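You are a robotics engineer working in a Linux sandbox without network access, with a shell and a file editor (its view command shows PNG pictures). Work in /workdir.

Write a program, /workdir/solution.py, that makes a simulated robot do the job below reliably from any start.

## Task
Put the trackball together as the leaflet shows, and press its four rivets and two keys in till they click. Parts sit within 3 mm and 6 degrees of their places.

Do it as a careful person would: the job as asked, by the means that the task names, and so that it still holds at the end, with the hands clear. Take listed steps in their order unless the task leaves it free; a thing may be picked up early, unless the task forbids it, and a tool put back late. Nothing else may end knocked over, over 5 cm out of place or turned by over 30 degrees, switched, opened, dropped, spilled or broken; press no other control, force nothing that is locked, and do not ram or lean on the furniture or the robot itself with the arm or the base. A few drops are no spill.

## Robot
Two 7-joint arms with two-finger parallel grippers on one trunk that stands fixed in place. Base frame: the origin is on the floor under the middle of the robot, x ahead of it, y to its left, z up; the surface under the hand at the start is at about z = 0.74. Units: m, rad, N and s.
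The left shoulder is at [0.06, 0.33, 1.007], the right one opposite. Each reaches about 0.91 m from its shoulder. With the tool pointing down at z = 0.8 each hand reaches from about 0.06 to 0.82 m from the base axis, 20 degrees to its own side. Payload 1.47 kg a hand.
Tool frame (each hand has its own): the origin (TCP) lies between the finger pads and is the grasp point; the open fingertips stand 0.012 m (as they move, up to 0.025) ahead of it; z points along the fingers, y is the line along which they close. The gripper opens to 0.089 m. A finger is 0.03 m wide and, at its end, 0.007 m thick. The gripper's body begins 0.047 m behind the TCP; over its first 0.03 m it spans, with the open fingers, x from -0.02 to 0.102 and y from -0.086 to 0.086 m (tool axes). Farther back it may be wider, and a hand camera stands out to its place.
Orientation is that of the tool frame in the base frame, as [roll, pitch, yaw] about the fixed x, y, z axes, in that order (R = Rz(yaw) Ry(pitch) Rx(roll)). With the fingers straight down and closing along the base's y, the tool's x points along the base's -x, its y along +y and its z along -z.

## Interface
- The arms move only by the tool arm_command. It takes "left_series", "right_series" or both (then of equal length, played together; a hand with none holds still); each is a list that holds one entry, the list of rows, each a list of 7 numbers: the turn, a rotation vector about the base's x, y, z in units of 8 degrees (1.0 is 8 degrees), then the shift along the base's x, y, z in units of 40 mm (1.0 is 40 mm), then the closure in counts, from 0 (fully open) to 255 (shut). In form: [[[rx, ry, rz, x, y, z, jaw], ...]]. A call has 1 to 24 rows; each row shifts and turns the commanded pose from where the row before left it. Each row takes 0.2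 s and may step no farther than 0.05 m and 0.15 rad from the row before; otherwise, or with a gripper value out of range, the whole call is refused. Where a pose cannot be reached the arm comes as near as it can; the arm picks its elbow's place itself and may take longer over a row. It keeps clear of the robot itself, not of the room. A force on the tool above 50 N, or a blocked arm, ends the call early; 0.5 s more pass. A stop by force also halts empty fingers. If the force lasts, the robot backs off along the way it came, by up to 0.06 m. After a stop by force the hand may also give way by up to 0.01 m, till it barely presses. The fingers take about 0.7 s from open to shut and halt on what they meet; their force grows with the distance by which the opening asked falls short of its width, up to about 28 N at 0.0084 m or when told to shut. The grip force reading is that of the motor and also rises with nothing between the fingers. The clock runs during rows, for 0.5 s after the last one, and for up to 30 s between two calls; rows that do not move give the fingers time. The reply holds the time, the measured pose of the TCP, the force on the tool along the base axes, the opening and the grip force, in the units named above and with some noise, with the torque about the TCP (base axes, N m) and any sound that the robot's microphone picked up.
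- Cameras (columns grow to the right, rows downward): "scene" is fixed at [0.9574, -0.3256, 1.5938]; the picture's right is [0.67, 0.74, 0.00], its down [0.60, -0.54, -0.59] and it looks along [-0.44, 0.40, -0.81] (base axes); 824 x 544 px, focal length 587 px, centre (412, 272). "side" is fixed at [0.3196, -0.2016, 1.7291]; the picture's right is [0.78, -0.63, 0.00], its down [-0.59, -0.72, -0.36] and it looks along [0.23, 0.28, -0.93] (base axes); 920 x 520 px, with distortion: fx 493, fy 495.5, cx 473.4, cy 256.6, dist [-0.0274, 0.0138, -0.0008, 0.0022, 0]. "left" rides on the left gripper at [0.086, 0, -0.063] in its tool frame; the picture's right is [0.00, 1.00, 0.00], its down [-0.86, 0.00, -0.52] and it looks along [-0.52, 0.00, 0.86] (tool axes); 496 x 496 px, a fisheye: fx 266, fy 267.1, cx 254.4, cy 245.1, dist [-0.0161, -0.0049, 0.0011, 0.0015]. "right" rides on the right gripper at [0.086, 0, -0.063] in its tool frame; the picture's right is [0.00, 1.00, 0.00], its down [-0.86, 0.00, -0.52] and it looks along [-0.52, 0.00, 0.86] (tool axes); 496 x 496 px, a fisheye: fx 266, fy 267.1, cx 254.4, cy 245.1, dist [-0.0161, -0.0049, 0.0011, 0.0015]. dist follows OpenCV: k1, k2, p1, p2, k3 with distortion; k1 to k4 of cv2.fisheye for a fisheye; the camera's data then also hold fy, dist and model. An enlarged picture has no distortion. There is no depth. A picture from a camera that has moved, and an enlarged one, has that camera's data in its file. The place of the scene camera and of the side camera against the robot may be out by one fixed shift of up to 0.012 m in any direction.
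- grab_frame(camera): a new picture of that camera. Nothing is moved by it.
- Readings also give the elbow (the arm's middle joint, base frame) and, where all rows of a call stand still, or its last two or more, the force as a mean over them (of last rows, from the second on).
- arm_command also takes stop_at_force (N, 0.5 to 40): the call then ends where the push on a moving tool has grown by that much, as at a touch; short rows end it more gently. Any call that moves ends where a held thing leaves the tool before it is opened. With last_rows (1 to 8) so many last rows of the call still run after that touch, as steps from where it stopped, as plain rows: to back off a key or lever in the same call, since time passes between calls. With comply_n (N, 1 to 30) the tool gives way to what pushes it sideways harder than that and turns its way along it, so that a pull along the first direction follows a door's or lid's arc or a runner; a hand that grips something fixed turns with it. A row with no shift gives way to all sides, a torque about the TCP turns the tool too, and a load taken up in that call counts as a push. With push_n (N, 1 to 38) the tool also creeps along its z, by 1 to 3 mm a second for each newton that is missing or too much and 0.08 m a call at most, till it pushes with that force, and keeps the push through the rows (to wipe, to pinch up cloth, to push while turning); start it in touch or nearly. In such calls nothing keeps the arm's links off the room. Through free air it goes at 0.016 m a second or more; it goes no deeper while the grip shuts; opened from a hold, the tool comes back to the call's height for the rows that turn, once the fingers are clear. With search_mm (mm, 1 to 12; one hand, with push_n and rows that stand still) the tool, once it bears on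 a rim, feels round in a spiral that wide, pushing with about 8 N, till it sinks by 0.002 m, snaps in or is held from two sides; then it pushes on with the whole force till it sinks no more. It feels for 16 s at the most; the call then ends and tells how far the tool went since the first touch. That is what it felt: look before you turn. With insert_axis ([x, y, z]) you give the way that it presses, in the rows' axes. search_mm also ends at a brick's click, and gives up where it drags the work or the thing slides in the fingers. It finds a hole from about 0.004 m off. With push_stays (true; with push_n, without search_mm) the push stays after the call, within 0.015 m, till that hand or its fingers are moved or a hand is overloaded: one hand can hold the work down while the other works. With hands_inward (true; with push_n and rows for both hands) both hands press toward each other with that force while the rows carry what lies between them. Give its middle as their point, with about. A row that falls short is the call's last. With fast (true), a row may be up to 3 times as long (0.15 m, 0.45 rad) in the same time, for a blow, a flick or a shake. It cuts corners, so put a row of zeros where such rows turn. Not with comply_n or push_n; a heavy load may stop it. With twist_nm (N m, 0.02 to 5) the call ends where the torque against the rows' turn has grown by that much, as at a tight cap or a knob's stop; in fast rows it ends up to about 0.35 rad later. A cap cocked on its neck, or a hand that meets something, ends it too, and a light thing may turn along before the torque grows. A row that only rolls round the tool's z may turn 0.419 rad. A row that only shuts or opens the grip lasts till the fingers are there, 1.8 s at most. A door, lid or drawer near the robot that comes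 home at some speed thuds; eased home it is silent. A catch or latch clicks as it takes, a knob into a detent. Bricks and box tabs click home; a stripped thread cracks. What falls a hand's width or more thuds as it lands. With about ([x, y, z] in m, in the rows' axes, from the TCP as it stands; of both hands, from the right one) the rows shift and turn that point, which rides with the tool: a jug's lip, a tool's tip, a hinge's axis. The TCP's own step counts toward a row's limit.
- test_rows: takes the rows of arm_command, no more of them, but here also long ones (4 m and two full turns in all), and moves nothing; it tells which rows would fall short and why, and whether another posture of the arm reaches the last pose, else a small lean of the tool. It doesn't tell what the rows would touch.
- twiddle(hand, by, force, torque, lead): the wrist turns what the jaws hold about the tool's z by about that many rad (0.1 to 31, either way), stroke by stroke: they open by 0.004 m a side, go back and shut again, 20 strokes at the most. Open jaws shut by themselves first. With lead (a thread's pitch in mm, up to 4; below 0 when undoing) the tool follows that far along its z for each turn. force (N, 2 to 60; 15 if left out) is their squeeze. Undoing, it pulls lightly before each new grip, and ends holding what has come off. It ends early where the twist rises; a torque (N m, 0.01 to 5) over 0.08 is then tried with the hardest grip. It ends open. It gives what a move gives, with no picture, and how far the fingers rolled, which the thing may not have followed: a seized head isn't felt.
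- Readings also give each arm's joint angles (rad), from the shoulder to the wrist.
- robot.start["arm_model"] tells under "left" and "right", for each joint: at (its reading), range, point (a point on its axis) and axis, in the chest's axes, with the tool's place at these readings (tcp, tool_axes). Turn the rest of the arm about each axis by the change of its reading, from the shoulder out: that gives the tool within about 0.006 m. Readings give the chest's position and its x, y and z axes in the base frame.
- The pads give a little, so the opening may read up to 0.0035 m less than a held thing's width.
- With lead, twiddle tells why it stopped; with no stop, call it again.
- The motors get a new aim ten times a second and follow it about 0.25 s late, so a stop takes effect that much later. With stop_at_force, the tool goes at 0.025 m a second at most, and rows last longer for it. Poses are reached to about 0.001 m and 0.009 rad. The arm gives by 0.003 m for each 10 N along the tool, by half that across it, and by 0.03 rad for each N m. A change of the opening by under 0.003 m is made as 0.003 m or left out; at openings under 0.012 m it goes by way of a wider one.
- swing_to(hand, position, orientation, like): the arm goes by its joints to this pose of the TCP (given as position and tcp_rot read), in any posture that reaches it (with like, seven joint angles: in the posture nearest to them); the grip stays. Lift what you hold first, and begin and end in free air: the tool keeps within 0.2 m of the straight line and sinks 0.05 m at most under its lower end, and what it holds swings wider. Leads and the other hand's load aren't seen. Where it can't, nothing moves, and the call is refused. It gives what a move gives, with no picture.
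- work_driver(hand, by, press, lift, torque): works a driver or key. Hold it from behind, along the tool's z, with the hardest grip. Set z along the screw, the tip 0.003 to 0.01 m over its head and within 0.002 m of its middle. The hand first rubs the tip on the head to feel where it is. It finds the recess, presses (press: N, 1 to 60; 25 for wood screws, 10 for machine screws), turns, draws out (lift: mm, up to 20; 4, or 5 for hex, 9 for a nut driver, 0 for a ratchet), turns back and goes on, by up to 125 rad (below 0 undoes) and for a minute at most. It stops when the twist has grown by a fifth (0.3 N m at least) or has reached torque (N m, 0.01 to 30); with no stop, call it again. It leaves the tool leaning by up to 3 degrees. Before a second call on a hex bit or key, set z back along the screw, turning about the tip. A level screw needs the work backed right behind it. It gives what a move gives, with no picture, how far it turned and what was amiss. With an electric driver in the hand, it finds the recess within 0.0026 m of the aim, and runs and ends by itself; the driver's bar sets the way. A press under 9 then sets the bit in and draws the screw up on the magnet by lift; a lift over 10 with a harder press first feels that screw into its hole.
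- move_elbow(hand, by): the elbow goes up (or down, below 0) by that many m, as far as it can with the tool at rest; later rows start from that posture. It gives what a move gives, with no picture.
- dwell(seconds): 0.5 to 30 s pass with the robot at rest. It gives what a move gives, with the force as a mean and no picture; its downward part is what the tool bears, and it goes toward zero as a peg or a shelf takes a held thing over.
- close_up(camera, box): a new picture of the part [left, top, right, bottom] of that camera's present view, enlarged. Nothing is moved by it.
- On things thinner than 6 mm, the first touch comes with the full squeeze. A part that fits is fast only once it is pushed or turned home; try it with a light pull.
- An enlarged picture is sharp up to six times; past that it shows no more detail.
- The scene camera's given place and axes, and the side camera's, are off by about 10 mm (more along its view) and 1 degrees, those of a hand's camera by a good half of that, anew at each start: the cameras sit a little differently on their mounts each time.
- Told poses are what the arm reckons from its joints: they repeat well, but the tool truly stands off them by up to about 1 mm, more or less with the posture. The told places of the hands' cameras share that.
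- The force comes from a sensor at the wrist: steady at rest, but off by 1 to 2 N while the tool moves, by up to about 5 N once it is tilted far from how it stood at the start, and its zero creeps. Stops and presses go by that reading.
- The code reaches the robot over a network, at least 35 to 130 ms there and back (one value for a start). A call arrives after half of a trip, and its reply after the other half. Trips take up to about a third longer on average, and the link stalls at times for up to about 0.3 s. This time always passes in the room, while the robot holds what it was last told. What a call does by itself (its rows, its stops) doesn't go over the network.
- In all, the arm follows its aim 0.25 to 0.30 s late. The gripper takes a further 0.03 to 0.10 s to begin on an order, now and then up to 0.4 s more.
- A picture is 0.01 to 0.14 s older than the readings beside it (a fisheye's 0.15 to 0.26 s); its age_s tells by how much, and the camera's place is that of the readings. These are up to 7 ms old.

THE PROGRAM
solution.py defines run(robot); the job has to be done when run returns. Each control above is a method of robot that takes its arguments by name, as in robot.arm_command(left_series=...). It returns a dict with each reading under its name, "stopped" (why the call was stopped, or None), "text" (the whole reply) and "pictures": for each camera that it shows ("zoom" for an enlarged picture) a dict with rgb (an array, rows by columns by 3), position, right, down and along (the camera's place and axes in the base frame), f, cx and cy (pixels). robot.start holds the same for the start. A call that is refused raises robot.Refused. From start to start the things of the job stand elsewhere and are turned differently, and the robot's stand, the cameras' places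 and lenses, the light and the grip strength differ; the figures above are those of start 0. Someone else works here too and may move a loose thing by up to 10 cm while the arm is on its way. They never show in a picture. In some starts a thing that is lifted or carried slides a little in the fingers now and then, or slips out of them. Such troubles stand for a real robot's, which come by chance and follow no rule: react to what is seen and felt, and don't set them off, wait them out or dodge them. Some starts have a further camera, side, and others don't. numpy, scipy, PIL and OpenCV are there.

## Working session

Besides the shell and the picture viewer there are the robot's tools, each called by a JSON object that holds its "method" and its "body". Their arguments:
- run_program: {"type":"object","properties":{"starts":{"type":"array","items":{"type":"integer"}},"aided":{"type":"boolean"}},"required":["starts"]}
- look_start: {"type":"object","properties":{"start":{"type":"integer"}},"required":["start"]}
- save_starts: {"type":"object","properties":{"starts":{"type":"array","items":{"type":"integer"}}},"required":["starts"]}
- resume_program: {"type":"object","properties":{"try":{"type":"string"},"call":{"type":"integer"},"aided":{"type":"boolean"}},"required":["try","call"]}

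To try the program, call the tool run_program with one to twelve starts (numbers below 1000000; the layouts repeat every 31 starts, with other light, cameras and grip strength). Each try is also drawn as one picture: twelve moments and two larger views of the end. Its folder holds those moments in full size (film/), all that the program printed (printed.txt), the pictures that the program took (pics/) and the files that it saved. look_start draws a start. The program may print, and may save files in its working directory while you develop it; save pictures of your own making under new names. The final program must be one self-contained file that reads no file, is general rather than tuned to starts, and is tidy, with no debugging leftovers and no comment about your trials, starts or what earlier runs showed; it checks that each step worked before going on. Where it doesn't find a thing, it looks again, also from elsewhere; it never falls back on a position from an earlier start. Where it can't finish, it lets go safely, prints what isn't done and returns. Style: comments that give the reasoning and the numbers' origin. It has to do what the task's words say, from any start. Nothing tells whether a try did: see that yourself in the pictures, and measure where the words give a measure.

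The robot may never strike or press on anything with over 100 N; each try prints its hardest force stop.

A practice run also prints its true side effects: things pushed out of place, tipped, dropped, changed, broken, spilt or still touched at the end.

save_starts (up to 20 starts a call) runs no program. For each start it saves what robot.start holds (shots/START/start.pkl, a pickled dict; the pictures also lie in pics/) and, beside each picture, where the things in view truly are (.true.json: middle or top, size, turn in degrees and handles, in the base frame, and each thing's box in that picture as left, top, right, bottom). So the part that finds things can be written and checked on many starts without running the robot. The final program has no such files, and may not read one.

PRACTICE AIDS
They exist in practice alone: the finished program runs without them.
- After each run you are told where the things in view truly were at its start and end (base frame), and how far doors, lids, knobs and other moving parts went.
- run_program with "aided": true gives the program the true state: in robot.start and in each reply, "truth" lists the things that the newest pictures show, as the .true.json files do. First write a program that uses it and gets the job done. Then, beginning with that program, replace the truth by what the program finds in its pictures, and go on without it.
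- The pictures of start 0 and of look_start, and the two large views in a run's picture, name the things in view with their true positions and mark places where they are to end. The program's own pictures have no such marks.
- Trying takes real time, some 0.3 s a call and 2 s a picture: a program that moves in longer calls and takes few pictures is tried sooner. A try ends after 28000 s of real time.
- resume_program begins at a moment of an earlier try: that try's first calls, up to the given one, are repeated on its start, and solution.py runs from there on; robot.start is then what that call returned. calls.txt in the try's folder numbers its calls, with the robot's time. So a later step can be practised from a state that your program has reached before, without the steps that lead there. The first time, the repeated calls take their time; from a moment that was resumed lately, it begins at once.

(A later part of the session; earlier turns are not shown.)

```bash
cd /workdir && cat src/d_arm.py src/e_sight.py src/f_hand.py
```

```text
# ----------------------------------------------------------------------------------------------
# An arm's kinematics, from the model that the robot tells.
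# ----------------------------------------------------------------------------------------------

class Arm:
    MIDDLE = np.array([0, 0.3, 0, 1.6, 0, 1.2, 0])        # elbow up, tool down in front of the shoulder

    def __init__(self, start, side):
        model = start["arm_model"][side]
        chest = pose(1000 * np.array(start["chest position"]), np.array(start["chest axes"]).T)
        self.at, self.limits = np.array(model["at"]), np.array(model["range"])
        self.points = apply(chest, 1000 * np.array(model["point"]))
        self.axes = unit(np.array(model["axis"]) @ chest[:3, :3].T)
        self.tool = chest @ pose(1000 * np.array(model["tcp"]), np.array(model["tool_axes"]).T)
        self.crosses = [np.cross(np.eye(3), a) for a in self.axes]
        self.shoulder = self.points[1]
        self.span = norm(self.points[3] - self.shoulder) + norm(self.points[4] - self.points[3])
        wrist = apply(inv(self.tool), self.points[4])
        self.wrist_back, self.wrist_aside = -wrist[2], norm(wrist[:2])

    def forward(self, q):
        """For rows of joint angles: the tool's poses, and the joints' places and axes."""
        R, t, points, axes = np.tile(np.eye(3), (len(q), 1, 1)), np.zeros((len(q), 3)), [], []
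        for j, K in enumerate(self.crosses):
            points.append(R @ self.points[j] + t)
            axes.append(R @ self.axes[j])
            a = (q[:, j] - self.at[j])[:, None, None]
            R = R @ (np.eye(3) + np.sin(a) * K + (1 - np.cos(a)) * (K @ K))
            t = points[-1] - R @ self.points[j]
        T = np.tile(np.eye(4), (len(q), 1, 1))
        T[:, :3, :3], T[:, :3, 3] = R, t
        return T @ self.tool, np.stack(points, 1), np.stack(axes, 1)

    def solve(self, T, q, rounds=50):
        """Damped least squares from each row of q. The spare freedom keeps the arm's two roll joints
        small, so the elbow stays up. Returns the angles and whether they reach T."""
        for k in range(rounds):
            now, points, axes = self.forward(q)
            error = np.c_[(T[..., :3, 3] - now[:, :3, 3]) / 300,
                          Rotation.from_matrix(T[..., :3, :3] @ now[:, :3, :3].transpose(0, 2, 1)).as_rotvec()]
            J = np.concatenate([np.cross(axes, now[:, None, :3, 3] - points) / 300, axes], 2)
            pull = -q * [0, 0, 0.2, 0, 0.1, 0, 0] * (k < rounds - 20)
            wish = error - np.einsum("nji,nj->ni", J, pull)
            step = pull + (J @ np.linalg.solve(J.transpose(0, 2, 1) @ J + 1e-3 * np.eye(6), wish[..., None]))[..., 0]
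            q = q + step * np.minimum(1, 0.3 / np.maximum(np.abs(step).max(1, keepdims=True), 1e-9))
            q = np.clip(q, self.limits[:, 0] + 0.06, self.limits[:, 1] - 0.06)
        return q, norm(error, axis=1) < 2e-3

    def postures(self, T, now):
        """The sound postures that reach T, the nearest to the present one first."""
        seeds = np.tile(self.MIDDLE, (6, 1))
        seeds[:, 6] = np.linspace(-2.6, 2.6, 6)
        q, reached = self.solve(T, np.vstack([now, seeds]))
        q = q[reached & (np.abs(q[:, 2]) < 1.6) & (np.abs(q[:, 4]) < 2.2)]
        return q[np.argsort(np.abs(q - now).max(1) + 3 * np.abs(q[:, 2]) + np.abs(q[:, 4]))]

    def spare_reach(self, T):
        """How much farther (mm) the arm could stretch at these tool poses. The wrist's middle lies
        beside the tool's axis, and the last joint can turn it toward the shoulder."""
        back = T[..., :3, 3] - self.wrist_back * T[..., :3, 2] - self.shoulder
        along = (back * T[..., :3, 2]).sum(-1)
        aside = np.sqrt(np.maximum((back * back).sum(-1) - along ** 2, 0))
        return self.span - np.hypot(along, aside - self.wrist_aside)


# ----------------------------------------------------------------------------------------------
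# Seeing: a known shape is first searched for over many poses, then fitted to the pictures' edges.
# ----------------------------------------------------------------------------------------------

class View:
    """An enlarged picture, the pose T of its camera, and the solids that stand in the way."""

    def __init__(self, picture, T, gain, screens=()):
        self.rgb, self.T, self.gain, self.screens = picture["rgb"], T, gain, list(screens)
        self.f, self.middle = picture["f"], np.array([picture["cx"], picture["cy"]]) - 0.5

    @property
    def eye(self):
        return self.T[:3, 3]

    def project(self, points):
        local = (points - self.eye) @ self.T[:3, :3]
        return local[..., :2] / np.maximum(local[..., 2:], 1.0) * self.f + self.middle

    def shows(self, points, screens=()):
        u = self.project(points)
        seen = (u > 2).all(1) & (u < np.array(self.rgb.shape[1::-1]) - 3).all(1)
        for solid, T in self.screens + list(screens):
            if seen.any():
                seen[seen] = ~solid.blocks(apply(inv(T), self.eye), apply(inv(T), points[seen]))
        return seen

    def sample(self, u, blur):
        """Balanced colours at the pixels u (rows, columns, 2), smoothed over `blur` pixels."""
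        image = cv2.GaussianBlur(self.rgb, (0, 0), max(blur, 0.6)).astype(np.float32)
        return cv2.remap(image, u.astype(np.float32), None, cv2.INTER_LINEAR, None, cv2.BORDER_REPLICATE) * self.gain

    def edges_near(self, points, across, reach):
        """The colour steps on a line through each point: their offsets (mm) and strengths (0 to 1)."""
        u = self.project(points)
        sideways = self.project(points + across) - u
        along = self.project(points + 0.4 * unit(np.cross(across, points - self.eye))) - u
        scale = np.median(norm(sideways, axis=1))
        step = max(0.7 / scale, reach / 14)
        offsets = np.arange(-16, 17) * step
        lines = u[:, None] + offsets[:, None] * sideways[:, None]
        colours = self.sample(np.vstack([lines + k * along[:, None] for k in (-1, 0, 1)]), 0.7 * step * scale)
        colours = colours.reshape(3, len(u), -1, 3).mean(0)
        slope = norm(colours[:, 2:] - colours[:, :-2], axis=2)
        before, here, after = slope[:, :-2], slope[:, 1:-1], slope[:, 2:]
        between = np.clip(0.5 * (after - before) / np.maximum(2 * here - after - before, 1e-6), -0.5, 0.5)
        contrast = here / (colours[:, 2:-2].mean(2) + 15)
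        # A step of an eighth of the brightness counts half; grain and the board's texture stay well below it.
        return offsets[2:-2] + between * step, ((here > before) & (here >= after)) / (1 + (0.12 / (contrast + 1e-6)) ** 2)

    def visible_outline(self, solid, T, screens):
        points, across = solid.outline(apply(inv(T), self.eye))
        points, across = apply(T, points), across @ T[:3, :3].T
        seen = self.shows(points, screens)
        return points[seen], across[seen]

    def plan_view(self, centre, half, step, hidden=()):
        """The picture laid onto the level plane through `centre` (rows along x, columns along y, 2 x half
        of each), and where it counts: inside the picture, clear of the fingers and the `hidden` solids."""
        plane = centre + step * np.stack(np.meshgrid(*(np.arange(-n, n) for n in half), [0], indexing="ij"), -1)[:, :, 0]
        u = self.project(plane).astype(np.float32)
        clear = np.ones(self.rgb.shape[:2], np.uint8)
        for solid, T in self.screens + list(hidden):
            for hull in solid.hulls:
                corners = np.clip(self.project(apply(T, hull)), -3e4, 3e4).astype(np.int32)
                cv2.fillConvexPoly(clear, cv2.convexHull(corners), 0)
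        clear = cv2.erode(cv2.remap(clear, u, None, cv2.INTER_NEAREST), np.ones((3, 3)))
        return self.sample(u, 0.5 * step * self.f / norm(centre - self.eye)), clear > 0


def firmness(shift_mm, turn_degrees):
    """A prior's weight for these expected errors along and about the axes. In a fit, each of some
    hundred edge points weighs 1 per mm squared, and together they are good to about 0.05 mm."""
    return np.diag(0.4 / np.r_[np.broadcast_to(shift_mm, 3), np.radians(np.broadcast_to(turn_degrees, 3))]) ** 2


def fit(solid, T, views, reaches, screens=(), prior=None):
    """The pose near T at which the solid's edges lie on the pictures' edges, looked for within each
    of the `reaches` (mm) in turn. Every nearby colour step pulls, and the pull narrows, so that a
    shadow beside the true edge loses out. A prior is a pose and a 6 x 6 weight for gap_between()."""
    hold = 0.05 * np.diag([1, 1, 1] + [solid.radius ** 2] * 3)
    for reach in reaches:
        found = []
        for view in views:
            points, across = view.visible_outline(solid, T, screens)
            if len(points):
                found.append((np.c_[across, np.cross(points - T[:3, 3], across)], *view.edges_near(points, across, reach)))
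        if not found:
            break
        J, offsets, strengths = (np.vstack(column) for column in zip(*found))
        wish, weight = (gap_between(T, prior[0]), prior[1]) if prior else (np.zeros(6), 0 * hold)
        step = np.zeros(6)
        for width in reach * np.array([0.5, 0.5, 0.4, 0.4, 0.3, 0.3, 0.25, 0.25]):
            pull = strengths * np.exp(-0.5 * ((offsets - (J @ step)[:, None]) / width) ** 2)
            total = pull.sum(1) + 1e-9
            trust = total / (total + 0.3)
            step = np.linalg.solve(J.T @ (J * trust[:, None]) + hold + weight,
                                   J.T @ (trust * (pull * offsets).sum(1) / total) + weight @ wish)
        T = nudge(T, step)
    return T


def support(solid, T, view, tolerance, screens=()):
    """The share of the solid's visible edge points that have a colour step within the tolerance (mm),
    and the number of these points."""
    points, across = view.visible_outline(solid, T, screens)
    if not len(points):
        return 0.0, 0
    offsets, strengths = view.edges_near(points, across, 3 * tolerance)
    return (strengths * np.exp(-0.5 * (offsets / tolerance) ** 2)).max(1).mean(), len(points)


SIGHTS, BINS = spread(160), 8


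@functools.cache
def template(solid, sight):
    """A fixed number of edge points and of face points, as seen from one of the SIGHTS."""
    eye, count = 400 * SIGHTS[sight], int(40 + 1.5 * solid.radius)
    points, across = solid.outline(eye)
    faces, colours, facing = solid.surface(eye)
    some = np.linspace(0, len(points) - 1, count).astype(int)
    others = np.searchsorted(np.cumsum(facing) / facing.sum(), (np.arange(count) + 0.5) / count)
    return points[some], across[some], faces[others], colours[others]


def gradients(plan):
    """How clear an edge there is at each pixel (0 to 1), and twice the direction across it."""
    gx, gy = cv2.Sobel(plan, -1, 0, 1) / 4, cv2.Sobel(plan, -1, 1, 0) / 4
    xx, yy, xy = (gx * gx).sum(2), (gy * gy).sum(2), (gx * gy).sum(2)
    contrast = np.hypot(xx - yy, 2 * xy) / (plan.mean(2) + 15) ** 2
    return contrast / (contrast + 0.15 ** 2), np.arctan2(2 * xy, xx - yy)


def edge_maps(plan):
    """For each of BINS directions, how clear an edge runs across that direction at or beside a pixel."""
    strength, heading = gradients(plan)
    return [cv2.dilate(strength * np.maximum(np.cos(heading - 2 * np.pi * k / BINS), 0), np.ones((3, 3)))
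            for k in range(BINS)]


def colour_maps(rgb):
    """How well balanced pixels go with each of the COLOURS (0 to 1). The bounds lie between the values
    measured on the parts and those on the board (0, 0.12, 0.22), the mat and the table."""
    def ramp(value, low, high):
        return np.clip((value - low) / (high - low), 0, 1)

    r, g, b = np.moveaxis(np.log(rgb + 8), -1, 0)
    light, red, yellow = np.log((rgb.mean(-1) + 8) / (BOARD_RGB.mean() + 8)), r - g, g - b
    plain = ramp(np.abs(red), 0.2, 0.07) * ramp(np.abs(yellow), 0.24, 0.1)
    maps = {None: 0.5 + 0 * light,
            "black": ramp(light, -0.45, -1.0) * ramp(np.abs(red), 0.45, 0.25) * ramp(np.abs(yellow), 0.6, 0.35),
            "white": plain * ramp(light, -0.8, -0.2), "steel": plain, "grey": plain * ramp(light, 0.1, -0.2),
            "orange": ramp(red, 0.18, 0.35) * ramp(yellow, 0.2, 0.4), "red": ramp(red, 0.15, 0.35),
            "green": ramp(red, -0.05, -0.25) * ramp(yellow, 0.0, 0.2), "blue": ramp(yellow, -0.1, -0.3),
            "yellow": ramp(yellow, 0.5, 1.0) * ramp(red, 0.4, 0.25)}
    return [maps[colour] for colour in COLOURS]


def tint(solid, T, view, screens=()):
    """The share of the solid's visible surface that has its colours. A small patch of another colour,
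    such as a switch's button, counts more than its size: it tells which way round the part lies."""
    points, colours, facing = solid.surface(apply(inv(T), view.eye))
    seen = view.shows(apply(T, points), screens)
    if not seen.any():
        return 0.0
    maps = np.array(colour_maps(view.sample(view.project(apply(T, points[seen]))[None], 1.0)[0]))
    colours, facing = colours[seen], facing[seen]
    return np.average(maps[colours, np.arange(len(colours))], weights=facing / np.bincount(colours, facing)[colours] ** 0.7)


def search(solid, poses, views, centre, reach, step, tinted=True):
    """Tries each of the poses (given about x = y = 0) at every second pixel within `reach` mm of the
    centre. Returns the poses at their best places and their scores, the best first. On a level
    plane a sideways shift of the solid is the same shift of its picture, which makes this quick."""
    count = int(reach / (2 * step))
    border, side = int(2.2 * solid.radius / step), 2 * count + 1
    poses = shift(centre[0], centre[1]) @ poses
    turned, total = poses[:, :3, :3].transpose(0, 2, 1), 0
    for view in views:
        plan, clear = view.plan_view(centre + step * (X + Y), [2 * count + border + 1] * 2, step)
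        maps = (255 * np.where(clear, edge_maps(plan) + (colour_maps(plan) if tinted else []), 0.2)).astype(np.uint8)
        phases = np.array([[maps[:, a::2, b::2] for b in (0, 1)] for a in (0, 1)])
        windows = np.lib.stride_tricks.sliding_window_view(phases, (side, side), axis=(3, 4))
        sights = (np.einsum("nij,nj->ni", turned, view.eye - poses[:, :3, 3]) @ SIGHTS.T).argmax(1)
        used, which = np.unique(sights, return_inverse=True)
        points, across, faces, colours = (np.array(a)[which] for a in zip(*(template(solid, k) for k in used)))
        across = across @ turned
        bins = np.round(np.arctan2(across[..., 1], across[..., 0]) / np.pi * BINS).astype(int) % BINS
        score = np.float32(1 / len(views))
        for local, layers in [(points, bins), (faces, BINS + colours)][:1 + tinted]:
            ray = apply(poses, local) - view.eye
            on_plane = view.eye[:2] + ray[..., :2] * (centre[2] - view.eye[2]) / ray[..., 2:]
            cells = np.clip(np.round((on_plane - centre[:2]) / step).astype(int) + border, 0, 2 * border)
            summed = np.zeros((len(poses), side, side), np.uint16)
            for layer, i, j in zip(layers.T, *cells.T):
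                summed += windows[i % 2, j % 2, layer, i // 2, j // 2]
            score = score * summed / np.float32(255 * layers.shape[1])
        total = total + score.reshape(len(poses), -1)
    poses[:, :2, 3] += 2 * step * (np.c_[np.divmod(total.argmax(1), side)] - count)
    order = np.argsort(-total.max(1))
    return poses[order], total.max(1)[order]


# ----------------------------------------------------------------------------------------------
# A hand: its readings, moves and camera, all in the kit's frame.
# ----------------------------------------------------------------------------------------------

class Trouble(Exception):
    """A step that did not work."""


class Refusal(Trouble):
    """A call that the robot did not take; nothing has moved."""


# The opening (mm) that the fingers take at a closure, as measured with nothing between them.
CLOSURES = [255, 245, 235, 225, 215, 200, 175, 150, 100, 50, 0]
OPENINGS = [0.0, 3.9, 7.6, 10.9, 14.0, 19.0, 28.0, 36.7, 54.0, 72.0, 88.8]
CAMERA = np.array([86.0, 0.0, -63.0])


def camera_pose(picture):
    axes = np.c_[picture["right"], picture["down"], picture["along"]]
    return pose(1000 * np.array(picture["position"]), Rotation.from_matrix(axes).as_matrix())


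def viewpoint(eye, aim, heading, off=15):
    """The tool's pose that puts its camera at `eye`, on the side `heading` (degrees about z), and
    sees `aim` at `off` degrees from the tool's z. The fingers begin to hide things at about 43."""
    sight = unit(np.array(aim, float) - eye)
    y = unit(np.cross(sight, turn(Z, heading)[:3, 0]))
    R = np.c_[np.cross(y, sight), y, sight] @ turn(Y, off)[:3, :3]
    return pose(eye - R @ CAMERA, R)


class Hand:
    def __init__(self, robot, side, readings):
        self.robot, self.side, self.readings = robot, side, readings
        self.sign = 1 if side == "left" else -1
        self.arm = Arm(robot.start, side)
        self.base = np.eye(4)                     # the robot's base in the kit's frame, as this arm reckons it
        self.mount = np.eye(4)                    # the true camera in the frame of the told one
        self.gain = np.ones(3, np.float32)
        self.closure = 0
        self.load, self.grip, self.width = None, None, 0    # the part held, the tool in its frame, its width
        self.sounds = []                          # what was heard during this hand's calls
        self.lens = robot.start["pictures"][side]
        self.told_camera = inv(self.tool) @ camera_pose(self.lens)

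    @property
    def tool(self):
        R = Rotation.from_euler("xyz", self.readings[self.side + "_tcp_rot"]).as_matrix()
        return self.base @ pose(1000 * np.array(self.readings[self.side + "_position"]), R)

    @property
    def held(self):
        """The pose of the part in the fingers."""
        return self.tool @ inv(self.grip)

    @property
    def joints(self):
        return np.array(self.readings[self.side + "_joint angles"])

    @property
    def gap(self):
        return 1000 * self.readings[self.side + "_finger_gap"]

    def call(self, control, **arguments):
        try:
            reply = getattr(self.robot, control)(**arguments)
        except self.robot.Refused as refusal:
            raise Refusal(f"the {self.side} hand's {control} was refused: {refusal}")
        self.readings.update({name: value for name, value in reply.items() if name != "pictures"})
        self.sounds += [reply["heard"]] if reply.get("heard") else []
        return reply

    def postures(self, T):
        return self.arm.postures(inv(self.base) @ T, self.joints)

    def spare_reach(self, T):
        return self.arm.spare_reach(inv(self.base) @ T)

    def swing(self, posture, T=None):
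        """By the joints to the posture, and there to the pose T. A joint's turn of much over half a
        round is refused, so a long way is gone in legs."""
        for legs in range(int(np.abs(posture - self.joints).max() / 2.6) + 1, 0, -1):
            stop = self.joints + (posture - self.joints) / legs
            goal = self.arm.forward(stop[None])[0][0] if legs > 1 or T is None else inv(self.base) @ T
            reply = self.call("swing_to", hand=self.side, position=(goal[:3, 3] / 1000).tolist(), like=stop.tolist(),
                              orientation=Rotation.from_matrix(goal[:3, :3]).as_euler("xyz").tolist())
            if reply["stopped"]:
                raise Trouble(f"the {self.side} arm was stopped: {reply['stopped']}")

    def rows(self, path, speed):
        """Rows that lead from where the tool is through the poses of the path at `speed` mm/s."""
        rows, R = [], self.base[:3, :3].T
        for A, B in zip([self.tool] + path, path):
            step = gap_between(A, B)
            count = int(max(norm(step[:3]) / (0.2 * speed), norm(step[3:]) / 0.12)) + 1
            rows += [(np.r_[np.degrees(R @ step[3:]) / 8, R @ step[:3] / 40] / count).tolist() + [self.closure]] * count
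        return rows

    def play(self, rows, **options):
        for k in range(0, len(rows), 24):
            reply = self.call("arm_command", **{self.side + "_series": [rows[k:k + 24]]}, **options)
            if reply["stopped"]:
                break
        return reply

    def move(self, *path, speed=120, **options):
        return self.play(self.rows(list(path), speed), **options)

    def set_opening(self, opening):
        self.closure = int(round(np.interp(opening, OPENINGS, CLOSURES)))
        return self.play([[0] * 6 + [self.closure]])

    def settle(self, seconds=0.5):
        """A picture is up to 0.26 s older than the pose told with it, so the arm must have come to rest."""
        self.call("dwell", seconds=seconds)

    def enlarge(self, low, high):
        """A close-up of the part low..high of the image plane at distance 1. It spans its box's
        corners with the fisheye's bend taken out, so the box is inscribed in these corners."""
        corners = np.array([low, (low[0], high[1]), (high[0], low[1]), high])
        aside = norm(corners, axis=1, keepdims=True) + 1e-9
        bearing = np.arctan(aside)
        bent = bearing * (1 + np.polyval(np.r_[self.lens["dist"][::-1], 0], bearing ** 2))
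        u = corners / aside * bent * self.lens["f"] + [self.lens["cx"], self.lens["cy"]]
        frame = np.r_[np.floor([u[:2, 0].max(), u[::2, 1].max()]), np.ceil([u[2:, 0].min(), u[1::2, 1].min()])]
        frame = np.clip(frame, 0, len(self.lens["rgb"])).astype(int).tolist()
        return self.call("close_up", camera=self.side, box=frame)["pictures"]["zoom"]

    def look(self, points, tile=2.0):
        """A view that takes in the points, pieced together from close-ups `tile` wide at most. One
        0.3 wide is enlarged six times, the most that is sharp."""
        local = apply(inv(self.tool @ self.told_camera @ self.mount), points)
        flat = np.clip(local[:, :2] / np.maximum(local[:, 2:], 1), -0.95, 0.95)
        counts = np.ceil(np.ptp(flat, axis=0) / tile + 1e-6).astype(int)
        width = max((np.ptp(flat, axis=0) / counts).max(), 0.3)
        low = np.clip((flat.min(0) + flat.max(0) - counts * width) / 2, -1, 1 - counts * width)
        size = len(self.lens["rgb"])
        f, rgb = size / width, np.zeros((*(counts[::-1] * size), 3), np.float32)
        for cell in np.ndindex(*counts):
            piece = self.enlarge(low + width * (np.array(cell) - 0.02), low + width * (np.array(cell) + 1.02))
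            scale = piece["f"] / f
            origin = np.array([piece["cx"], piece["cy"]]) - 0.5 + piece["f"] * low + scale / 2
            layer = cv2.warpAffine(np.dstack([piece["rgb"], np.ones((size, size))]).astype(np.float32),
                                   np.c_[scale * np.eye(2), origin], rgb.shape[1::-1], None,
                                   cv2.INTER_CUBIC | cv2.WARP_INVERSE_MAP)
            # Each close-up is exposed anew; where it overlaps the ones before, it is matched to them.
            inside = np.abs(layer[..., 3] - 1) < 0.01
            shared = inside & rgb.any(2)
            exposure = rgb[shared].mean() / layer[shared, :3].mean() if shared.any() else 1.0
            own = np.zeros_like(inside)
            own[cell[1] * size:, cell[0] * size:][:size, :size] = True
            fill = inside & (own | ~shared)
            rgb[fill] = exposure * layer[fill, :3]
        rgb = np.clip(rgb + 0.5, 0, 255).astype(np.uint8)
        told = camera_pose(piece)
        view = View({"rgb": rgb, "f": f, "cx": -f * low[0], "cy": -f * low[1]}, self.base @ told @ self.mount,
                    self.gain, [(finger_solid(round(self.gap * 2) / 2), self.tool)])
        view.told = told
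        return view
```

```bash
cd /workdir && cat src/g_find.py
```

```text
# ----------------------------------------------------------------------------------------------
# Finding the loose parts, however they lie.
# ----------------------------------------------------------------------------------------------

class Kind:
    """A sort of part. `cues` are the colours that give it away and `grain` the mm to a pixel at which it is
    searched for; `ups` the directions of its own frame that may point up when it lies about; `twins` the
    turns that leave it the same; `drops` the heights over its seat from which it may be let go."""

    def __init__(self, name, solid, count, cues, grain, ups, yaws, twins, drops):
        self.name, self.solid, self.count, self.grain = name, solid, count, grain
        self.cues, self.twins, self.drops = [COLOURS.index(colour) for colour in cues], np.array(twins), drops
        self.size = np.ptp(solid.hull, axis=0).max() / 2
        self.poses = np.array([turn(Z, yaw) @ self.lying(up) for up in ups for yaw in np.arange(yaws) * 360 / yaws])

    def lying(self, up):
        """The pose in which it rests on the plane z = 0, over the origin, with `up` pointing up."""
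        T = pose(R=Rotation.align_vectors([Z], [unit(np.array(up, float))])[0].as_matrix())
        hull = apply(T, self.solid.hull)
        return shift(*-hull.mean(0)[:2], -hull[:, 2].min()) @ T

    def squared(self, T):
        """The same pose with a round part's free spin set so that its y is level."""
        if self.solid is BALL:
            return pose(T[:3, 3])
        if len(self.twins) > 2:
            axis = Z if self.solid is RIVET else X
            return min((T @ turn(axis, a) for a in range(180)), key=lambda spun: abs(spun[2, 1]))
        return T


class Thing:
    def __init__(self, solid, T, kind=None, quality=1.0):
        self.solid, self.T, self.kind, self.quality = solid, T, kind, quality
        self.seat = None                          # where it has been put, once that is done

    @property
    def middle(self):
        return apply(self.T, (self.solid.hull.min(0) + self.solid.hull.max(0)) / 2)


def solids(things):
    return [(thing.solid, thing.T) for thing in things]


def screens_of(things):
    """The solids that may hide a part. The board is sunk a little, or it would hide the lower edges of what lies on it."""
    return [(solid, shift(z=-2) @ T if solid is BOARD else T) for solid, T in solids(things)]


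# Flat on any face, or leaning by 22 or 45 degrees on the board's edge or on something else.
ANY_UP = [up for up in itertools.product((-1, -0.4, 0, 0.4, 1), repeat=3) if max(np.abs(up)) == 1]
HALF_UPS = [up for up in ANY_UP if up[:2] >= (0, 0)]               # for parts alike after half a turn
ROUND_UPS = [(np.sin(a), 0, np.cos(a)) for a in np.radians(np.arange(0, 181, 15))]
TILTED_UPS = [Z] + [turn(Z, a)[:3, :3] @ (0.18, 0, 1) for a in range(0, 360, 60)]
ROLLER_UPS = [(np.sin(a), 0, np.cos(a)) for a in np.radians([-90, -40, -27, -16, -7, 0, 7, 16, 27, 40, 90])]
SAME, HALF_TURNS = [np.eye(4)], [np.eye(4), turn(Z, 180)]
ROLLS, SPINS = ([turn(axis, a) for a in range(0, 360, 15)] for axis in (X, Z))
# In the order in which they are looked for: what is found no longer misleads the search for the rest.
# A part is let go no higher than where its seat's walls already guide it.
KINDS = {kind.name: kind for kind in (
    Kind("ball", BALL, 1, ["yellow"], 1.5, [Z], 1, [S @ turn(Y, a) for S in SPINS for a in range(-45, 46, 15)], [0]),
    Kind("cover", COVER, 1, ["blue"], 1.8, TILTED_UPS, 90, SAME, [0, 10, 13, 16, 19]),
    Kind("switch", SWITCH, 2, ["orange"], 0.9, HALF_UPS, 24, HALF_TURNS, [0, 2, 4]),
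    Kind("encoder", ENCODER, 2, ["black", "steel"], 1.0, ROLLER_UPS, 36, ROLLS, [0, 1.2, 2.4]),
    Kind("sensor", SENSOR, 2, ["black", "green"], 1.0, ANY_UP, 24, SAME, [0, 2]),
    Kind("rivet", RIVET, 4, ["black"], 0.8, ROUND_UPS, 24, SPINS, [3, 5, 7]),
    Kind("idler", IDLER, 1, ["steel"], 1.0, ROLLER_UPS[5:], 36, [H @ R for H in HALF_TURNS for R in ROLLS], [0, 1.2, 2.4]),
    Kind("key", KEY, 2, ["white"], 1.0, HALF_UPS, 30, HALF_TURNS, [3, 6]))}


# True parts match by 0.5 to 0.9 (a white key on the white table least), other things by less than 0.4.
PLAUSIBLE, SURE, GOOD = 0.42, 0.52, 0.68


def likely_places(kind, views, hidden, centre, half):
    """Places within `half` of the centre where all views show the kind's colours amid edges of every
    direction (which the long edges of board and mat lack), the likeliest first."""
    step, total, count = 1.5, 0, 0
    cells, blur = (np.array(half) / step).astype(int), 0.5 * kind.size / step
    for view in views:
        plan, clear = view.plan_view(centre, cells, step, hidden)
        strength, heading = gradients(plan)
        maps = colour_maps(plan)
        edges, along, across, *cues = (cv2.GaussianBlur(np.float32(layer * clear), (0, 0), blur) for layer in (
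            strength, strength * np.cos(heading), strength * np.sin(heading), *(maps[k] for k in kind.cues)))
        share = cv2.GaussianBlur(np.float32(clear), (0, 0), blur) ** 2
        cue = np.maximum(edges - np.hypot(along, across), 0) * np.prod(cues, 0) ** (1 / len(cues))
        total, count = total + share * np.log(cue + 1e-4), count + share
    score = np.exp((total + 0.3 * np.log(1e-4)) / (count + 0.3))
    peaks = np.argwhere((score == cv2.dilate(score, np.ones((int(2 * blur) * 2 + 1,) * 2))) & (score > 1e-3))
    peaks = peaks[np.argsort(-score[tuple(peaks.T)])]
    return centre + step * np.pad(peaks - cells, ((0, 0), (0, 1)))


def ground_levels(place, radius, things):
    """The heights of the surfaces on which something at this place may rest."""
    spots = place * (1, 1, 0) + radius * spread(60) * (1, 1, 0)
    heights = np.arange(TABLE_Z, 60)
    columns = spots[:, None] + heights[:, None] * Z
    filled = np.min([thing.solid.distance(apply(inv(thing.T), columns)) for thing in things], 0) <= 0
    levels, counts = np.unique(np.where(filled, heights, TABLE_Z).max(1), return_counts=True)
    base = 0.0 if BOARD.distance(place * (1, 1, 0)) <= 0 else TABLE_Z
    return sorted({base, *levels[counts >= 9]})


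def overlap(solid, T, things):
    """How deep (mm) the solid at T would stick in the things or the table."""
    points = apply(T, solid.face[:, :3])
    depths = [-thing.solid.distance(apply(inv(thing.T), points)).min() for thing in things]
    return max(depths + [TABLE_Z - points[:, 2].min()])


def match(solid, T, views, screens):
    """How well the solid at T explains the views (0 to 1): its edges are there and it has its colours."""
    edges, counts = np.array([support(solid, T, view, 0.8, screens) for view in views]).T
    colours = [tint(solid, T, view, screens) for view in views]
    return np.average(edges * np.sqrt(colours), weights=counts + 1e-9)


def unlike(solid, T, poses):
    """How far (mm) the solid at each of the poses sticks out of the solid at T."""
    return solid.distance(apply(inv(T) @ poses, solid.hull)).max(-1)


def examine(kind, place, views, others):
    """The best match for a part of the kind near the place, and its pose."""
    levels = ground_levels(place, min(kind.size, 20), others)
    if kind.solid is COVER and norm(place[:2]) < 140:
        levels = [0, 12, WALL_Z, 34, 44, 54]          # it may rest on the housing's wall or posts, or half on them
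    place = place * (1, 1, 0) + (np.mean(levels) + 0.5 * min(kind.size, 30)) * Z
    probes, screens = square(place, 0.5 * kind.size), screens_of(others)
    views = sorted(views, key=lambda view: (-view.shows(probes, screens).sum(), norm(view.eye - place)))
    views = [view for view in views[:4] if view.shows(probes).any()]
    if not views:
        return 0.0, pose(place)

    def tried(T):
        T = fit(kind.solid, T, views, kind.grain * np.array([2.5, 2, 1.5, 1.2]), screens)
        # What is mostly hidden in every view could be anything.
        shown = max(view.shows(apply(T, kind.solid.face[::7, :3]), screens).mean() for view in views)
        return match(kind.solid, T, views, screens) * (overlap(kind.solid, T, others) < 3) * min(shown / 0.7, 1), T

    poses = np.vstack([shift(z=level) @ kind.poses for level in levels])
    poses = search(kind.solid, poses, views, place, 6 + 0.5 * kind.size, kind.grain)[0][:200]
    results = [tried(poses[0])]
    while len(results) < 4 and PLAUSIBLE / 2 < max(quality for quality, _ in results) < GOOD:
        poses = poses[np.minimum(unlike(kind.solid, results[-1][1], poses), unlike(kind.solid, poses[0], poses)) > 3]
        if not len(poses):
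            break
        results.append(tried(poses[0]))
    quality, T = max(results, key=lambda result: result[0])
    if quality > PLAUSIBLE / 2:
        # With its main body in the same place but turned end for end, a part can look much the same.
        body = pose(kind.solid.bodies[0][0].T[:3, 3])
        flips = [T @ body @ turn(axis, 180) @ inv(body) for axis in (X, Z)]
        results += [tried(flip) for flip in flips if unlike(kind.solid, T, flip) > 2]
    return max(results, key=lambda result: result[0])


def find(kind, count, views, others, centre, half):
    """Up to `count` parts of the kind within `half` of the centre, beside the known other things.
    It looks on the open ground first, then also on the fixtures and the cover and in the housing."""
    found, tried = [], []
    for bare in ([BOARD], [BOARD, FIXTURES, HOUSING, COVER]):
        hidden = solids(thing for thing in others if thing.solid not in bare)
        places = likely_places(kind, views, hidden, centre, half)
        for place in [p for p in places if all(norm(p - other) > 4 for other in tried)][:count + 9]:
            sure = [thing for thing in found if thing.quality > SURE]
            if len(sure) >= count:
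                return sure
            if all(norm((thing.middle - place)[:2]) > kind.size for thing in sure):
                tried.append(place)
                quality, T = examine(kind, place, views, others + sure)
                if PLAUSIBLE < quality < GOOD:
                    # The place was but a guess; a second search, centred on what was found, may do better.
                    again = examine(kind, Thing(kind.solid, T).middle, views, others + sure)
                    quality, T = max((quality, T), again, key=lambda result: result[0])
                rivals, found = found + [Thing(kind.solid, kind.squared(T), kind, quality)], []
                for thing in sorted(rivals, key=lambda thing: -thing.quality):
                    if thing.quality > PLAUSIBLE and overlap(kind.solid, thing.T, found) < 3:
                        found.append(thing)
    return found[:count]


def square(centre, half):
    return np.array(centre, float) + half * np.array([(a, b, 0) for a in (-1, 1) for b in (-1, 1)])


def balance(view):
    """Sets the view's gain so that the board, the commonest thing in it, has its true colour."""
    spots = np.array([(x, y, 0) for x in range(-170, 121, 10) for y in range(-315, 316, 10)], float)
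    spots = spots[view.shows(spots, [(HOUSING, np.eye(4))])]
    colours = view.sample(view.project(spots)[None], 1.5)[0] / view.gain
    view.gain = np.float32(BOARD_RGB / np.median(colours, 0))
    return view.gain


def find_tray(views):
    """The tray, if it stands off the board's left end, where the hands have to keep off it."""
    centre, turns = np.array([100.0, 430, 30]), np.array([shift(z=TABLE_Z) @ turn(Z, a) for a in range(-44, 45, 2)])
    views = [view for view in views if view.shows(square(centre, 60)).sum() >= 2]
    if not views:
        return []
    T = search(TRAY, turns, views, centre, 90, 2.5, tinted=False)[0][0]
    T = fit(TRAY, T, views, (6, 4, 3), (), (T, firmness((5, 5, 0.1), (0.1, 0.1, 2))))
    return [Thing(TRAY, T)] if max(support(TRAY, T, view, 1.5)[0] for view in views) > 0.5 else []


def find_leaflet(views):
    """The leaflet stands behind the board. Its foot throws a thin dark line as long as it is wide."""
    step, cells, total, count = 1.5, np.array([70, 260]), 0, 1e-3
    centre = np.array([BOARD.hull[:, 0].max() + 8 + step * cells[0], 0, TABLE_Z])
    for view in views:
        plan, clear = view.plan_view(centre, cells, step)
        dip = cv2.morphologyEx(np.log(plan.mean(2) + 15), cv2.MORPH_BLACKHAT, np.ones((7, 1)))
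        total, count = total + clear * np.minimum(dip, 0.4), count + clear
    best = (0.0, None)
    for yaw in np.arange(-25, 25.1, 0.25):
        line = np.zeros((141, 301), np.float32)
        foot = apply(turn(Z, yaw), np.linspace(-210, 210, 281)[:, None] * Y)[:, :2] / step + (70, 150)
        line[tuple(np.round(foot).astype(int).T)] = 1 / len(foot)
        darkness = cv2.filter2D(np.float32(total / count), -1, line, borderType=cv2.BORDER_CONSTANT)
        place = step * (np.array(np.unravel_index(darkness.argmax(), darkness.shape)) - cells)
        best = max(best, (darkness.max(), pose(centre) @ shift(*place) @ turn(Z, yaw)), key=lambda result: result[0])
    return [Thing(LEAFLET, best[1])] if best[0] > 0.12 else []
```

```bash
cd /workdir && cat src/h_plan.py
```

```text
# ----------------------------------------------------------------------------------------------
# Planning: ways to grip each part, and which of them fit where it lies and where it is to go.
# ----------------------------------------------------------------------------------------------

# One finger's collision points, from the middle of its pad's tip edge: first the pad's corners.
FINGER = np.array([(x, y, z) for x in (-15, 15) for y in (0, 7) for z in (0, -PAD_LENGTH)]
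                  + [(x, 13, z) for x in (-11, 11) for z in (-9, -PAD_LENGTH)]
                  + [(x, y, 0) for x in np.linspace(-15, 15, 16) for y in (0, 3.5, 7)]
                  + [(x, y, z) for x in (-15, 15) for y in (0, 7) for z in np.arange(-2, -PAD_LENGTH, -2.5)]
                  + [(x, 7, -4.5) for x in np.linspace(-12, 12, 7)]
                  + [(x, 13, -9) for x in np.linspace(-11, 11, 9)]
                  + [(x, 13, z) for x in (-11, 0, 11) for z in np.arange(-13, -PAD_LENGTH, -4)]
                  + [(x, 0, z) for x in (-8, 0, 8) for z in (-6, -13, -21, -29)], np.float32)
CORNERS = 12
# Balls (x, y, z, r) round the gripper's body, the box on its one side, the camera and the wrist.
BODY = np.array([(4, y, z, 29) for y in (-30, 0, 30) for z in (-70, -100)]
                + [(0, y, -140, 43) for y in (-16, 16)] + [(0, 0, z, 52) for z in (-185, -235)]
                + [(-40, 0, z, 23) for z in (-85, -105)] + [(92, 0, -74, 30), (60, 0, -105, 26)], np.float32)
PLAY = 4.5                                        # by how much the open jaws are wider than the part
BACK_OFF = 60.0                                   # from here the camera sees the part past the fingertips
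LEAST_CLEARANCE = 0.25                            # a last resort: the hand is placed to about 0.5 mm
CRUISE_Z = 150.0                                  # a swing may sink by 50, and a part hangs 35 under the tips


def finger_points(gaps, count=None):
    """Both fingers' points in the tool's frame, for each of the openings."""
    points = FINGER[:count] + np.stack([0 * gaps, gaps / 2, tip_of(gaps)], -1)[:, None].astype(np.float32)
    return np.concatenate([points, points * np.float32([1, -1, 1])], 1)


def body_balls(gaps):
    """The BODY and the links, which run from each finger's root to a knuckle 60 to 86 mm out."""
    root = np.stack([0 * gaps, gaps / 2 + 6, tip_of(gaps) - 44, 0 * gaps + 16], -1)[:, None]
    knuckle = np.stack([0 * gaps, 44 + 0.3 * gaps, 0 * gaps - 55, 0 * gaps + 20], -1)[:, None]
    links = root + np.array([0, 0.33, 0.67, 1])[:, None] * (knuckle - root)
    return np.concatenate([np.tile(BODY, (len(gaps), 1, 1)), links, links * (1, -1, 1, 1)], 1)


def distance_to(things, points, within):
    """The points' distances from the table and the things; exact where it is less than `within`."""
    result = points[..., 2] - TABLE_Z
    for thing in things:
        local = apply(inv(thing.T), points)
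        near = ((local > thing.solid.hull.min(0) - within) & (local < thing.solid.hull.max(0) + within)).all(-1)
        result[near] = np.minimum(result[near], thing.solid.distance(local[near]))
    return result


class Room:
    """The free space round a place, on a 1 mm grid. Whatever lies under a thing counts as filled, so
    a hand that has room can always go straight up."""
    AMPLE, HALF, TOP = 5, 100, 100

    def __init__(self, things, centre):
        self.things, self.low = things, np.r_[np.round(centre[:2]) - self.HALF, TABLE_Z - 2]
        shape = np.array([2 * self.HALF, 2 * self.HALF, self.TOP])
        field = np.tile(np.minimum(np.arange(self.TOP) - 2, self.AMPLE).astype(np.float32), (*shape[:2], 1))
        for thing in things:
            for (body, holes), hull in zip(thing.solid.bodies, thing.solid.hulls):
                corners = apply(thing.T, hull) - self.low
                first = np.maximum(corners.min(0) - self.AMPLE, 0).astype(int)
                last = np.minimum(corners.max(0) + self.AMPLE + 2, shape).astype(int)
                for x in range(first[0], last[0] if (last > first).all() else 0, 16):
                    block = np.s_[x:min(x + 16, last[0]), first[1]:last[1], first[2]:last[2]]
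                    local = apply(inv(thing.T), np.moveaxis(np.mgrid[block], 0, -1) + self.low)
                    distance = np.max([body.distance(local)] + [-hole.distance(local) for hole in holes], 0)
                    field[block] = np.minimum(field[block], distance)
        self.field = np.minimum.accumulate(field[..., ::-1], 2)[..., ::-1]

    def clearance(self, tools, gaps):
        """The least room (mm, AMPLE at most) round the hand at each of the tool poses. The quick
        tests come first, and weed out most poses."""
        result = np.full(len(tools), float(self.AMPLE))
        for test in ("corners", "body", "fingers"):
            left = np.nonzero(result > 0)[0]
            for some in np.split(left, range(500, len(left), 500)):
                if test == "body":
                    balls = body_balls(gaps[some])
                    room = distance_to(self.things, apply(tools[some], balls[..., :3]), 60) - balls[..., 3]
                else:
                    cells = apply(tools[some], finger_points(gaps[some], CORNERS if test == "corners" else None)) - self.low
                    room = map_coordinates(self.field, np.moveaxis(cells, -1, 0), order=1, mode="nearest")
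                result[some] = np.minimum(result[some], room.min(1))
        return result


class Grips:
    """Poses of the tool in a part's frame, the part's width between the pads, and how poor each hold is."""

    def __init__(self, entries):
        self.T, self.width, self.cost = (np.array(column) for column in zip(*entries))


def patch(x, z):
    """Points 1 mm apart over the ranges x and z of the plane midway between the pads."""
    return np.array([(a, 0, b) for a in np.linspace(*x, int(x[1] - x[0]) + 1) for b in np.linspace(*z, int(z[1] - z[0]) + 1)])


def pinch(solid, frame, width, contact, cost=0.0, pitches=range(0, 360, 15)):
    """Grips that close along the frame's y on the `contact` points, with the tool pitched about y
    and the pads set deeper or aside. A hold is better the farther inside the pads' edges the contact
    lies, and the wider it is spread against turning."""
    entries = []
    for pitch in pitches:
        x, _, z = apply(turn(Y, -pitch), contact).T
        for depth in [d for d in (3.5, 5, 7, 10, 14, 19) if d < np.ptp(z) + 8]:
            for aside in x[z < z.min() + depth].mean() + np.arange(-12, 13, 2):
                inside = np.minimum(z.min() + depth - z, 15 - np.abs(x - aside))
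                if inside.max() >= 2.9:
                    breadth = np.sqrt(x[inside > 0.5].var() + z[inside > 0.5].var())
                    entries.append((frame @ turn(Y, pitch) @ shift(aside, 0, z.min() + depth - tip_of(width)), width,
                                    cost + 8 / min(inside.max(), 9) + 4 / (min(breadth, 6) + 1)))
    # The fingers must meet the part on the contact alone, and pass it on their way in.
    tools, fits = np.array([entry[0] for entry in entries]), True
    for gap, back, least in [(width + 0.6, 0, 0.1)] + [(width + PLAY, back, 1.0) for back in (0, 7, 15)]:
        fits &= solid.distance(apply(tools @ shift(z=-back), finger_points(np.array([gap]))[0])).min(1) > least
    return [entry for entry, good in zip(entries, fits) if good]


def both_ways(entries):
    """Each grip also with the camera on the other side."""
    return entries + [(T @ turn(Z, 180), width, cost) for T, width, cost in entries]


def cover_grips():
    """The cover is too wide for the jaws. They take the bridge between the key holes, each pad with one
    corner in a hole, or else reach through the ball's hole and pinch from there to an outer wall."""
    entries = []
    for pitch, depth in itertools.product(range(-50, 51, 10), (4.5, 6, 8)):
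        slope = np.radians(max(abs(pitch), 1))
        # Where the top of the cover cuts the pad, measured level from the pad's lowest corner.
        short, long = depth * np.tan(slope), min(depth / np.tan(slope), 30 / np.cos(slope) - depth * np.tan(slope))
        half, side = (short + long) / 2, 1 if pitch >= 0 else -1
        dipped = shift(side * (long - short) / 2, 0, COVER_HEIGHT - depth) @ turn(Y, 180 + pitch) @ shift(15 * side)
        cost = 2 + 8 / depth
        if half < 9.6:
            entries.append((shift(-51) @ dipped @ shift(z=-tip_of(29.8)), 29.8, cost))
        for yaw, wall in ((0, 79), (90, 81), (180, 71), (270, 65)):
            rim = np.sqrt(27.5 ** 2 - half ** 2)
            entries.append((BALL_XY @ turn(Z, yaw) @ shift(y=(wall + rim) / 2) @ dipped @ shift(z=-tip_of(wall - rim)),
                            wall - rim, cost))
    return both_ways(entries)


@functools.cache
def grips_of(name):
    solid, across_x = KINDS[name].solid, turn(Z, 90)
    if name in ("encoder", "idler"):
        # A roller is best held by its ends: it cannot roll away, and the jaws centre it lengthwise.
        end = 24.0 if name == "encoder" else 17.1
        disc = patch((-7, 7), (-7, 7))
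        entries = both_ways(pinch(solid, shift((end - 17.1) / 2) @ across_x, end + 17.1, disc[norm(disc, axis=1) < 7.5], pitches=[180]))
        entries += pinch(solid, np.eye(4), 16, np.vstack([patch((-17, -12), (0, 0)), patch((12, 17), (0, 0))]), 4, range(120, 241, 15))
        if name == "encoder":
            entries += pinch(solid, np.eye(4), 26, patch((22, 24), (0, 0)), 6, range(105, 256, 15))
    elif name == "sensor":
        entries = both_ways(pinch(solid, across_x, 22, np.vstack([patch((0, 0), (-9, 16)), patch((-5, 5), (-16, -9))]))
                            + pinch(solid, shift(y=-2), 5.6, patch((-7, 7), (4.5, 14.5)), 1)
                            + pinch(solid, np.eye(4), 10, patch((-11, 11), (-16, -9)), 1))
    elif name == "switch":
        entries = (pinch(solid, np.eye(4), 12, patch((-10, 10), (-10, 6))) + pinch(solid, across_x, 20, patch((-6, 6), (-10, 6)))
                   + both_ways(pinch(solid, shift(z=-2) @ turn(X, 90), 16, patch((4, 10), (-6, 6)), 3)))
    elif name == "key":
        entries = pinch(solid, np.eye(4), 28, patch((-18, 18), (3, 5))) + pinch(solid, across_x, 36, patch((-14, 14), (3, 5)))
    elif name == "rivet":
        # It is put in by its head; by its stem or its ends it can be got out of a tight place.
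        entries = (pinch(solid, np.eye(4), 14, patch((0, 0), (3.5, 11)), pitches=range(0, 360, 10))
                   + pinch(solid, np.eye(4), 5.9, patch((0, 0), (-8, 3)), 3, range(-90, 91, 15))
                   + both_ways(pinch(solid, shift(z=-0.25) @ turn(X, 90), 22.5, patch((0, 0), (0, 0)), 3, [270])))
    elif name == "ball":
        entries = pinch(solid, np.eye(4), 2 * BALL_R, patch((0, 0), (0, 0)), pitches=[180])
    else:
        entries = cover_grips()
    return Grips(entries)


def raised(T, height=CRUISE_Z):
    """The tool's pose moved straight up or down till its fingertips are at the height."""
    return shift(z=height - apply(T, 25 * Z)[2]) @ T


class Site:
    """A part's possible poses at one place, and the cost [hand, grip, pose] of holding it so:
    for little room, a leaning tool and a stretched arm; infinite where it cannot be done."""

    def __init__(self, hands, room, grips, poses, taking, extra=0.0):
        self.hands, self.room, self.poses, self.taking, self.postures = hands, room, poses, taking, {}
        self.tools = poses[None].astype(np.float32) @ grips.T[:, None].astype(np.float32)
        lean = angle(self.tools[..., :3, 2], -Z)
        spare = np.array([hand.spare_reach(self.tools) for hand in hands])
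        wanted = (lean < 68) & (spare.max(0) > 8)
        if not taking:
            # The open jaws leave straight up, so they have to stand level.
            wanted &= np.abs(self.tools[..., 2, 1]) < 0.2
        tools, width = self.tools[wanted], np.broadcast_to(grips.width[:, None], wanted.shape)[wanted]
        least = room.clearance(tools, width)
        for back in (0, 12, 30, BACK_OFF) if taking else (0,):
            free = least > LEAST_CLEARANCE
            least[free] = np.minimum(least[free], room.clearance(tools[free] @ shift(z=-back), width[free] + PLAY))
        clearance = np.zeros(wanted.shape)
        clearance[wanted] = least
        self.cost = np.where((clearance > LEAST_CLEARANCE) & (spare > 8),
                             extra + 3 / np.maximum(clearance, 0.1) + (lean / 40) ** 2 + 25 / np.maximum(spare, 1), np.inf)

    def only(self, k):
        """The site with its k-th pose alone."""
        site = copy.copy(self)
        site.poses, site.tools, site.cost, site.postures = self.poses[k:k + 1], self.tools[:, k:k + 1], self.cost[..., k:k + 1], {}
        return site

    def confirm(self, h, g, k):
        """Whether the arm has a posture for this; if not, all holds with the same turn are struck out."""
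        hand, tool = self.hands[h], self.tools[g, k].astype(float)
        if (h, g, k) not in self.postures:
            self.postures[h, g, k] = descent(hand, tool, BACK_OFF * self.taking, self.room.things)
        if self.postures[h, g, k] is None:
            self.cost[h][np.abs(self.tools - self.tools[g, k])[..., :3, :3].max((2, 3)) < 0.05] = np.inf
        return self.postures[h, g, k] is not None


def descent(hand, tool, back, things):
    """The arm's posture at cruising height from which it can come straight down, and then by `back`
    along the tool, to this pose, with its joints well off their stops and its forearm in the free."""
    path = inv(hand.base) @ np.array([tool, tool @ shift(z=-back), raised(tool @ shift(z=-back))])
    for posture in hand.postures(tool)[:2]:
        q, reached = hand.arm.solve(path, np.tile(posture, (3, 1)), 25)
        joints = apply(hand.base, hand.arm.forward(q)[1])
        forearm = joints[:, 3:4] + np.linspace(0, 1, 6)[:, None] * (joints[:, 5:6] - joints[:, 3:4])
        off_stops = np.minimum(q - hand.arm.limits[:, 0], hand.arm.limits[:, 1] - q).min()
        if reached.all() and off_stops > 0.12 and np.ptp(q, axis=0).max() < 0.9 and distance_to(things, forearm, 70).min() > 65:
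            return q[2]
    return None


class Hold:
    """One choice out of a Site."""

    def __init__(self, site, grips, h, g, k):
        self.hand, self.pose, self.posture = site.hands[h], site.poses[k], site.postures[h, g, k]
        self.grip, self.width, self.room = grips.T[g], grips.width[g], site.room
        self.tool, self.cost = site.tools[g, k].astype(float), site.cost[h, g, k] + grips.cost[g] / 2


def choose(grips, *sites):
    """The cheapest hand and grip that serve at all the sites, as one Hold for each; or None."""
    while True:
        total = grips.cost + sum(site.cost.min(2) for site in sites)
        h, g = np.unravel_index(total.argmin(), total.shape)
        if np.isinf(total[h, g]):
            return None
        picks = [site.cost[h, g].argmin() for site in sites]
        if all(site.confirm(h, g, k) for site, k in zip(sites, picks)):
            return [Hold(site, grips, h, g, k) for site, k in zip(sites, picks)]


def lying_site(hands, room, grips, part, slant=0):
    """With a slant of 1 or -1 the jaws come down askew by up to 12 degrees, which gains 50 mm of reach,
    and the part turns into line as they shut."""
    askew = copy.copy(grips)
    askew.T = np.array([T @ shift(z=tip_of(width) - 3) @ turn(X, slant * min(12, 230 / width)) @ shift(z=3 - tip_of(width))
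                        for T, width in zip(grips.T, grips.width)])
    touching = part.solid.distance(apply(askew.T, finger_points(grips.width + PLAY))).min(1) < 0.6 * abs(slant)
    return Site(hands, room, askew, part.T @ part.kind.twins, True, np.where(touching, np.inf, 0)[:, None])


def seat_site(hands, room, grips, kind, seat):
    poses = np.vstack([shift(z=drop) @ seat @ kind.twins for drop in kind.drops])
    return Site(hands, room, grips, poses, False, 0.3 * np.repeat(kind.drops, len(kind.twins)))


# What points up when a part is laid down to be taken for its seat: its top, unless told here. An encoder
# leans by 7 degrees on its wheel. A rivet rests on its head's rim and its tip, which lifts the head by 17.
READY = {"rivet": (1, 0, 0.31), "encoder": (0.12, 0, 1)}
# Other stable ways to lie, for a part that cannot be turned so far in one go. A key leans on its flange.
BETWEEN = {"rivet": [X], "key": [(1, 0, 0.27), (0, 1, 0.27)], "switch": [X, Y], "sensor": [Y]}


def free_spots(part, others):
    """A few places on the board with room round them, at its near edge and on the part's side if may be."""
    spots = np.array([(x, y, 0) for x in range(-145, 100, 15) for y in range(-285, 290, 15)], float)
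    room = distance_to([thing for thing in others if thing.solid is not BOARD], spots + 90 * Z, 200)
    for thing in others:
        if thing.solid is not BOARD:
            room = np.minimum(room, thing.solid.distance(apply(inv(thing.T), spots + 5 * Z)))
    merit = np.minimum(room - part.kind.size, 50) - 0.06 * norm(spots - (-130, 0.6 * part.middle[1], 0), axis=1)
    merit[BOARD.distance(spots + np.sign(spots) * 0.6 * part.kind.size) > 0] = -np.inf
    for _ in range(4):
        spot = spots[merit.argmax()]
        merit[norm(spots - spot, axis=1) < 70] = -np.inf
        yield spot


def plan_rest(hands, grips, part, others, source, goal):
    """Holds for laying the part down so that it can then be taken for the goal, or failing that, so that it
    can then be laid down that way. Without a goal, for laying it anywhere else."""
    kind = part.kind
    for spot in free_spots(part, others):
        if goal is None and norm((spot - part.middle)[:2]) < 60:
            continue
        room, target = Room(others, spot), goal
        for ups in ([READY.get(kind.name, Z)], [part.T[2, :3]] + BETWEEN.get(kind.name, [])):
            poses = np.array([pose(spot) @ turn(Z, yaw) @ kind.lying(up) for up in ups for yaw in range(0, 360, 15)])
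            poses = poses[distance_to(others, apply(shift(z=6) @ poses, part.solid.face[::5, :3]), 10).min(1) > 4]
            if not len(poses):
                break
            rest = Site(hands, room, grips, poses, True)
            first, second = ((grips.cost[:, None] + site.cost.min(2)[..., None] + rest.cost).min((0, 1))
                             for site in (source, target or source))
            for k in [k for k in np.argsort(first + second)[:8] if np.isfinite(first + second)[k]]:
                holds = choose(grips, source, rest.only(k))
                if holds and (target is None or choose(grips, rest.only(k), target)):
                    return holds
            if target:
                rest.cost, target = rest.cost + second, rest
    return None
```

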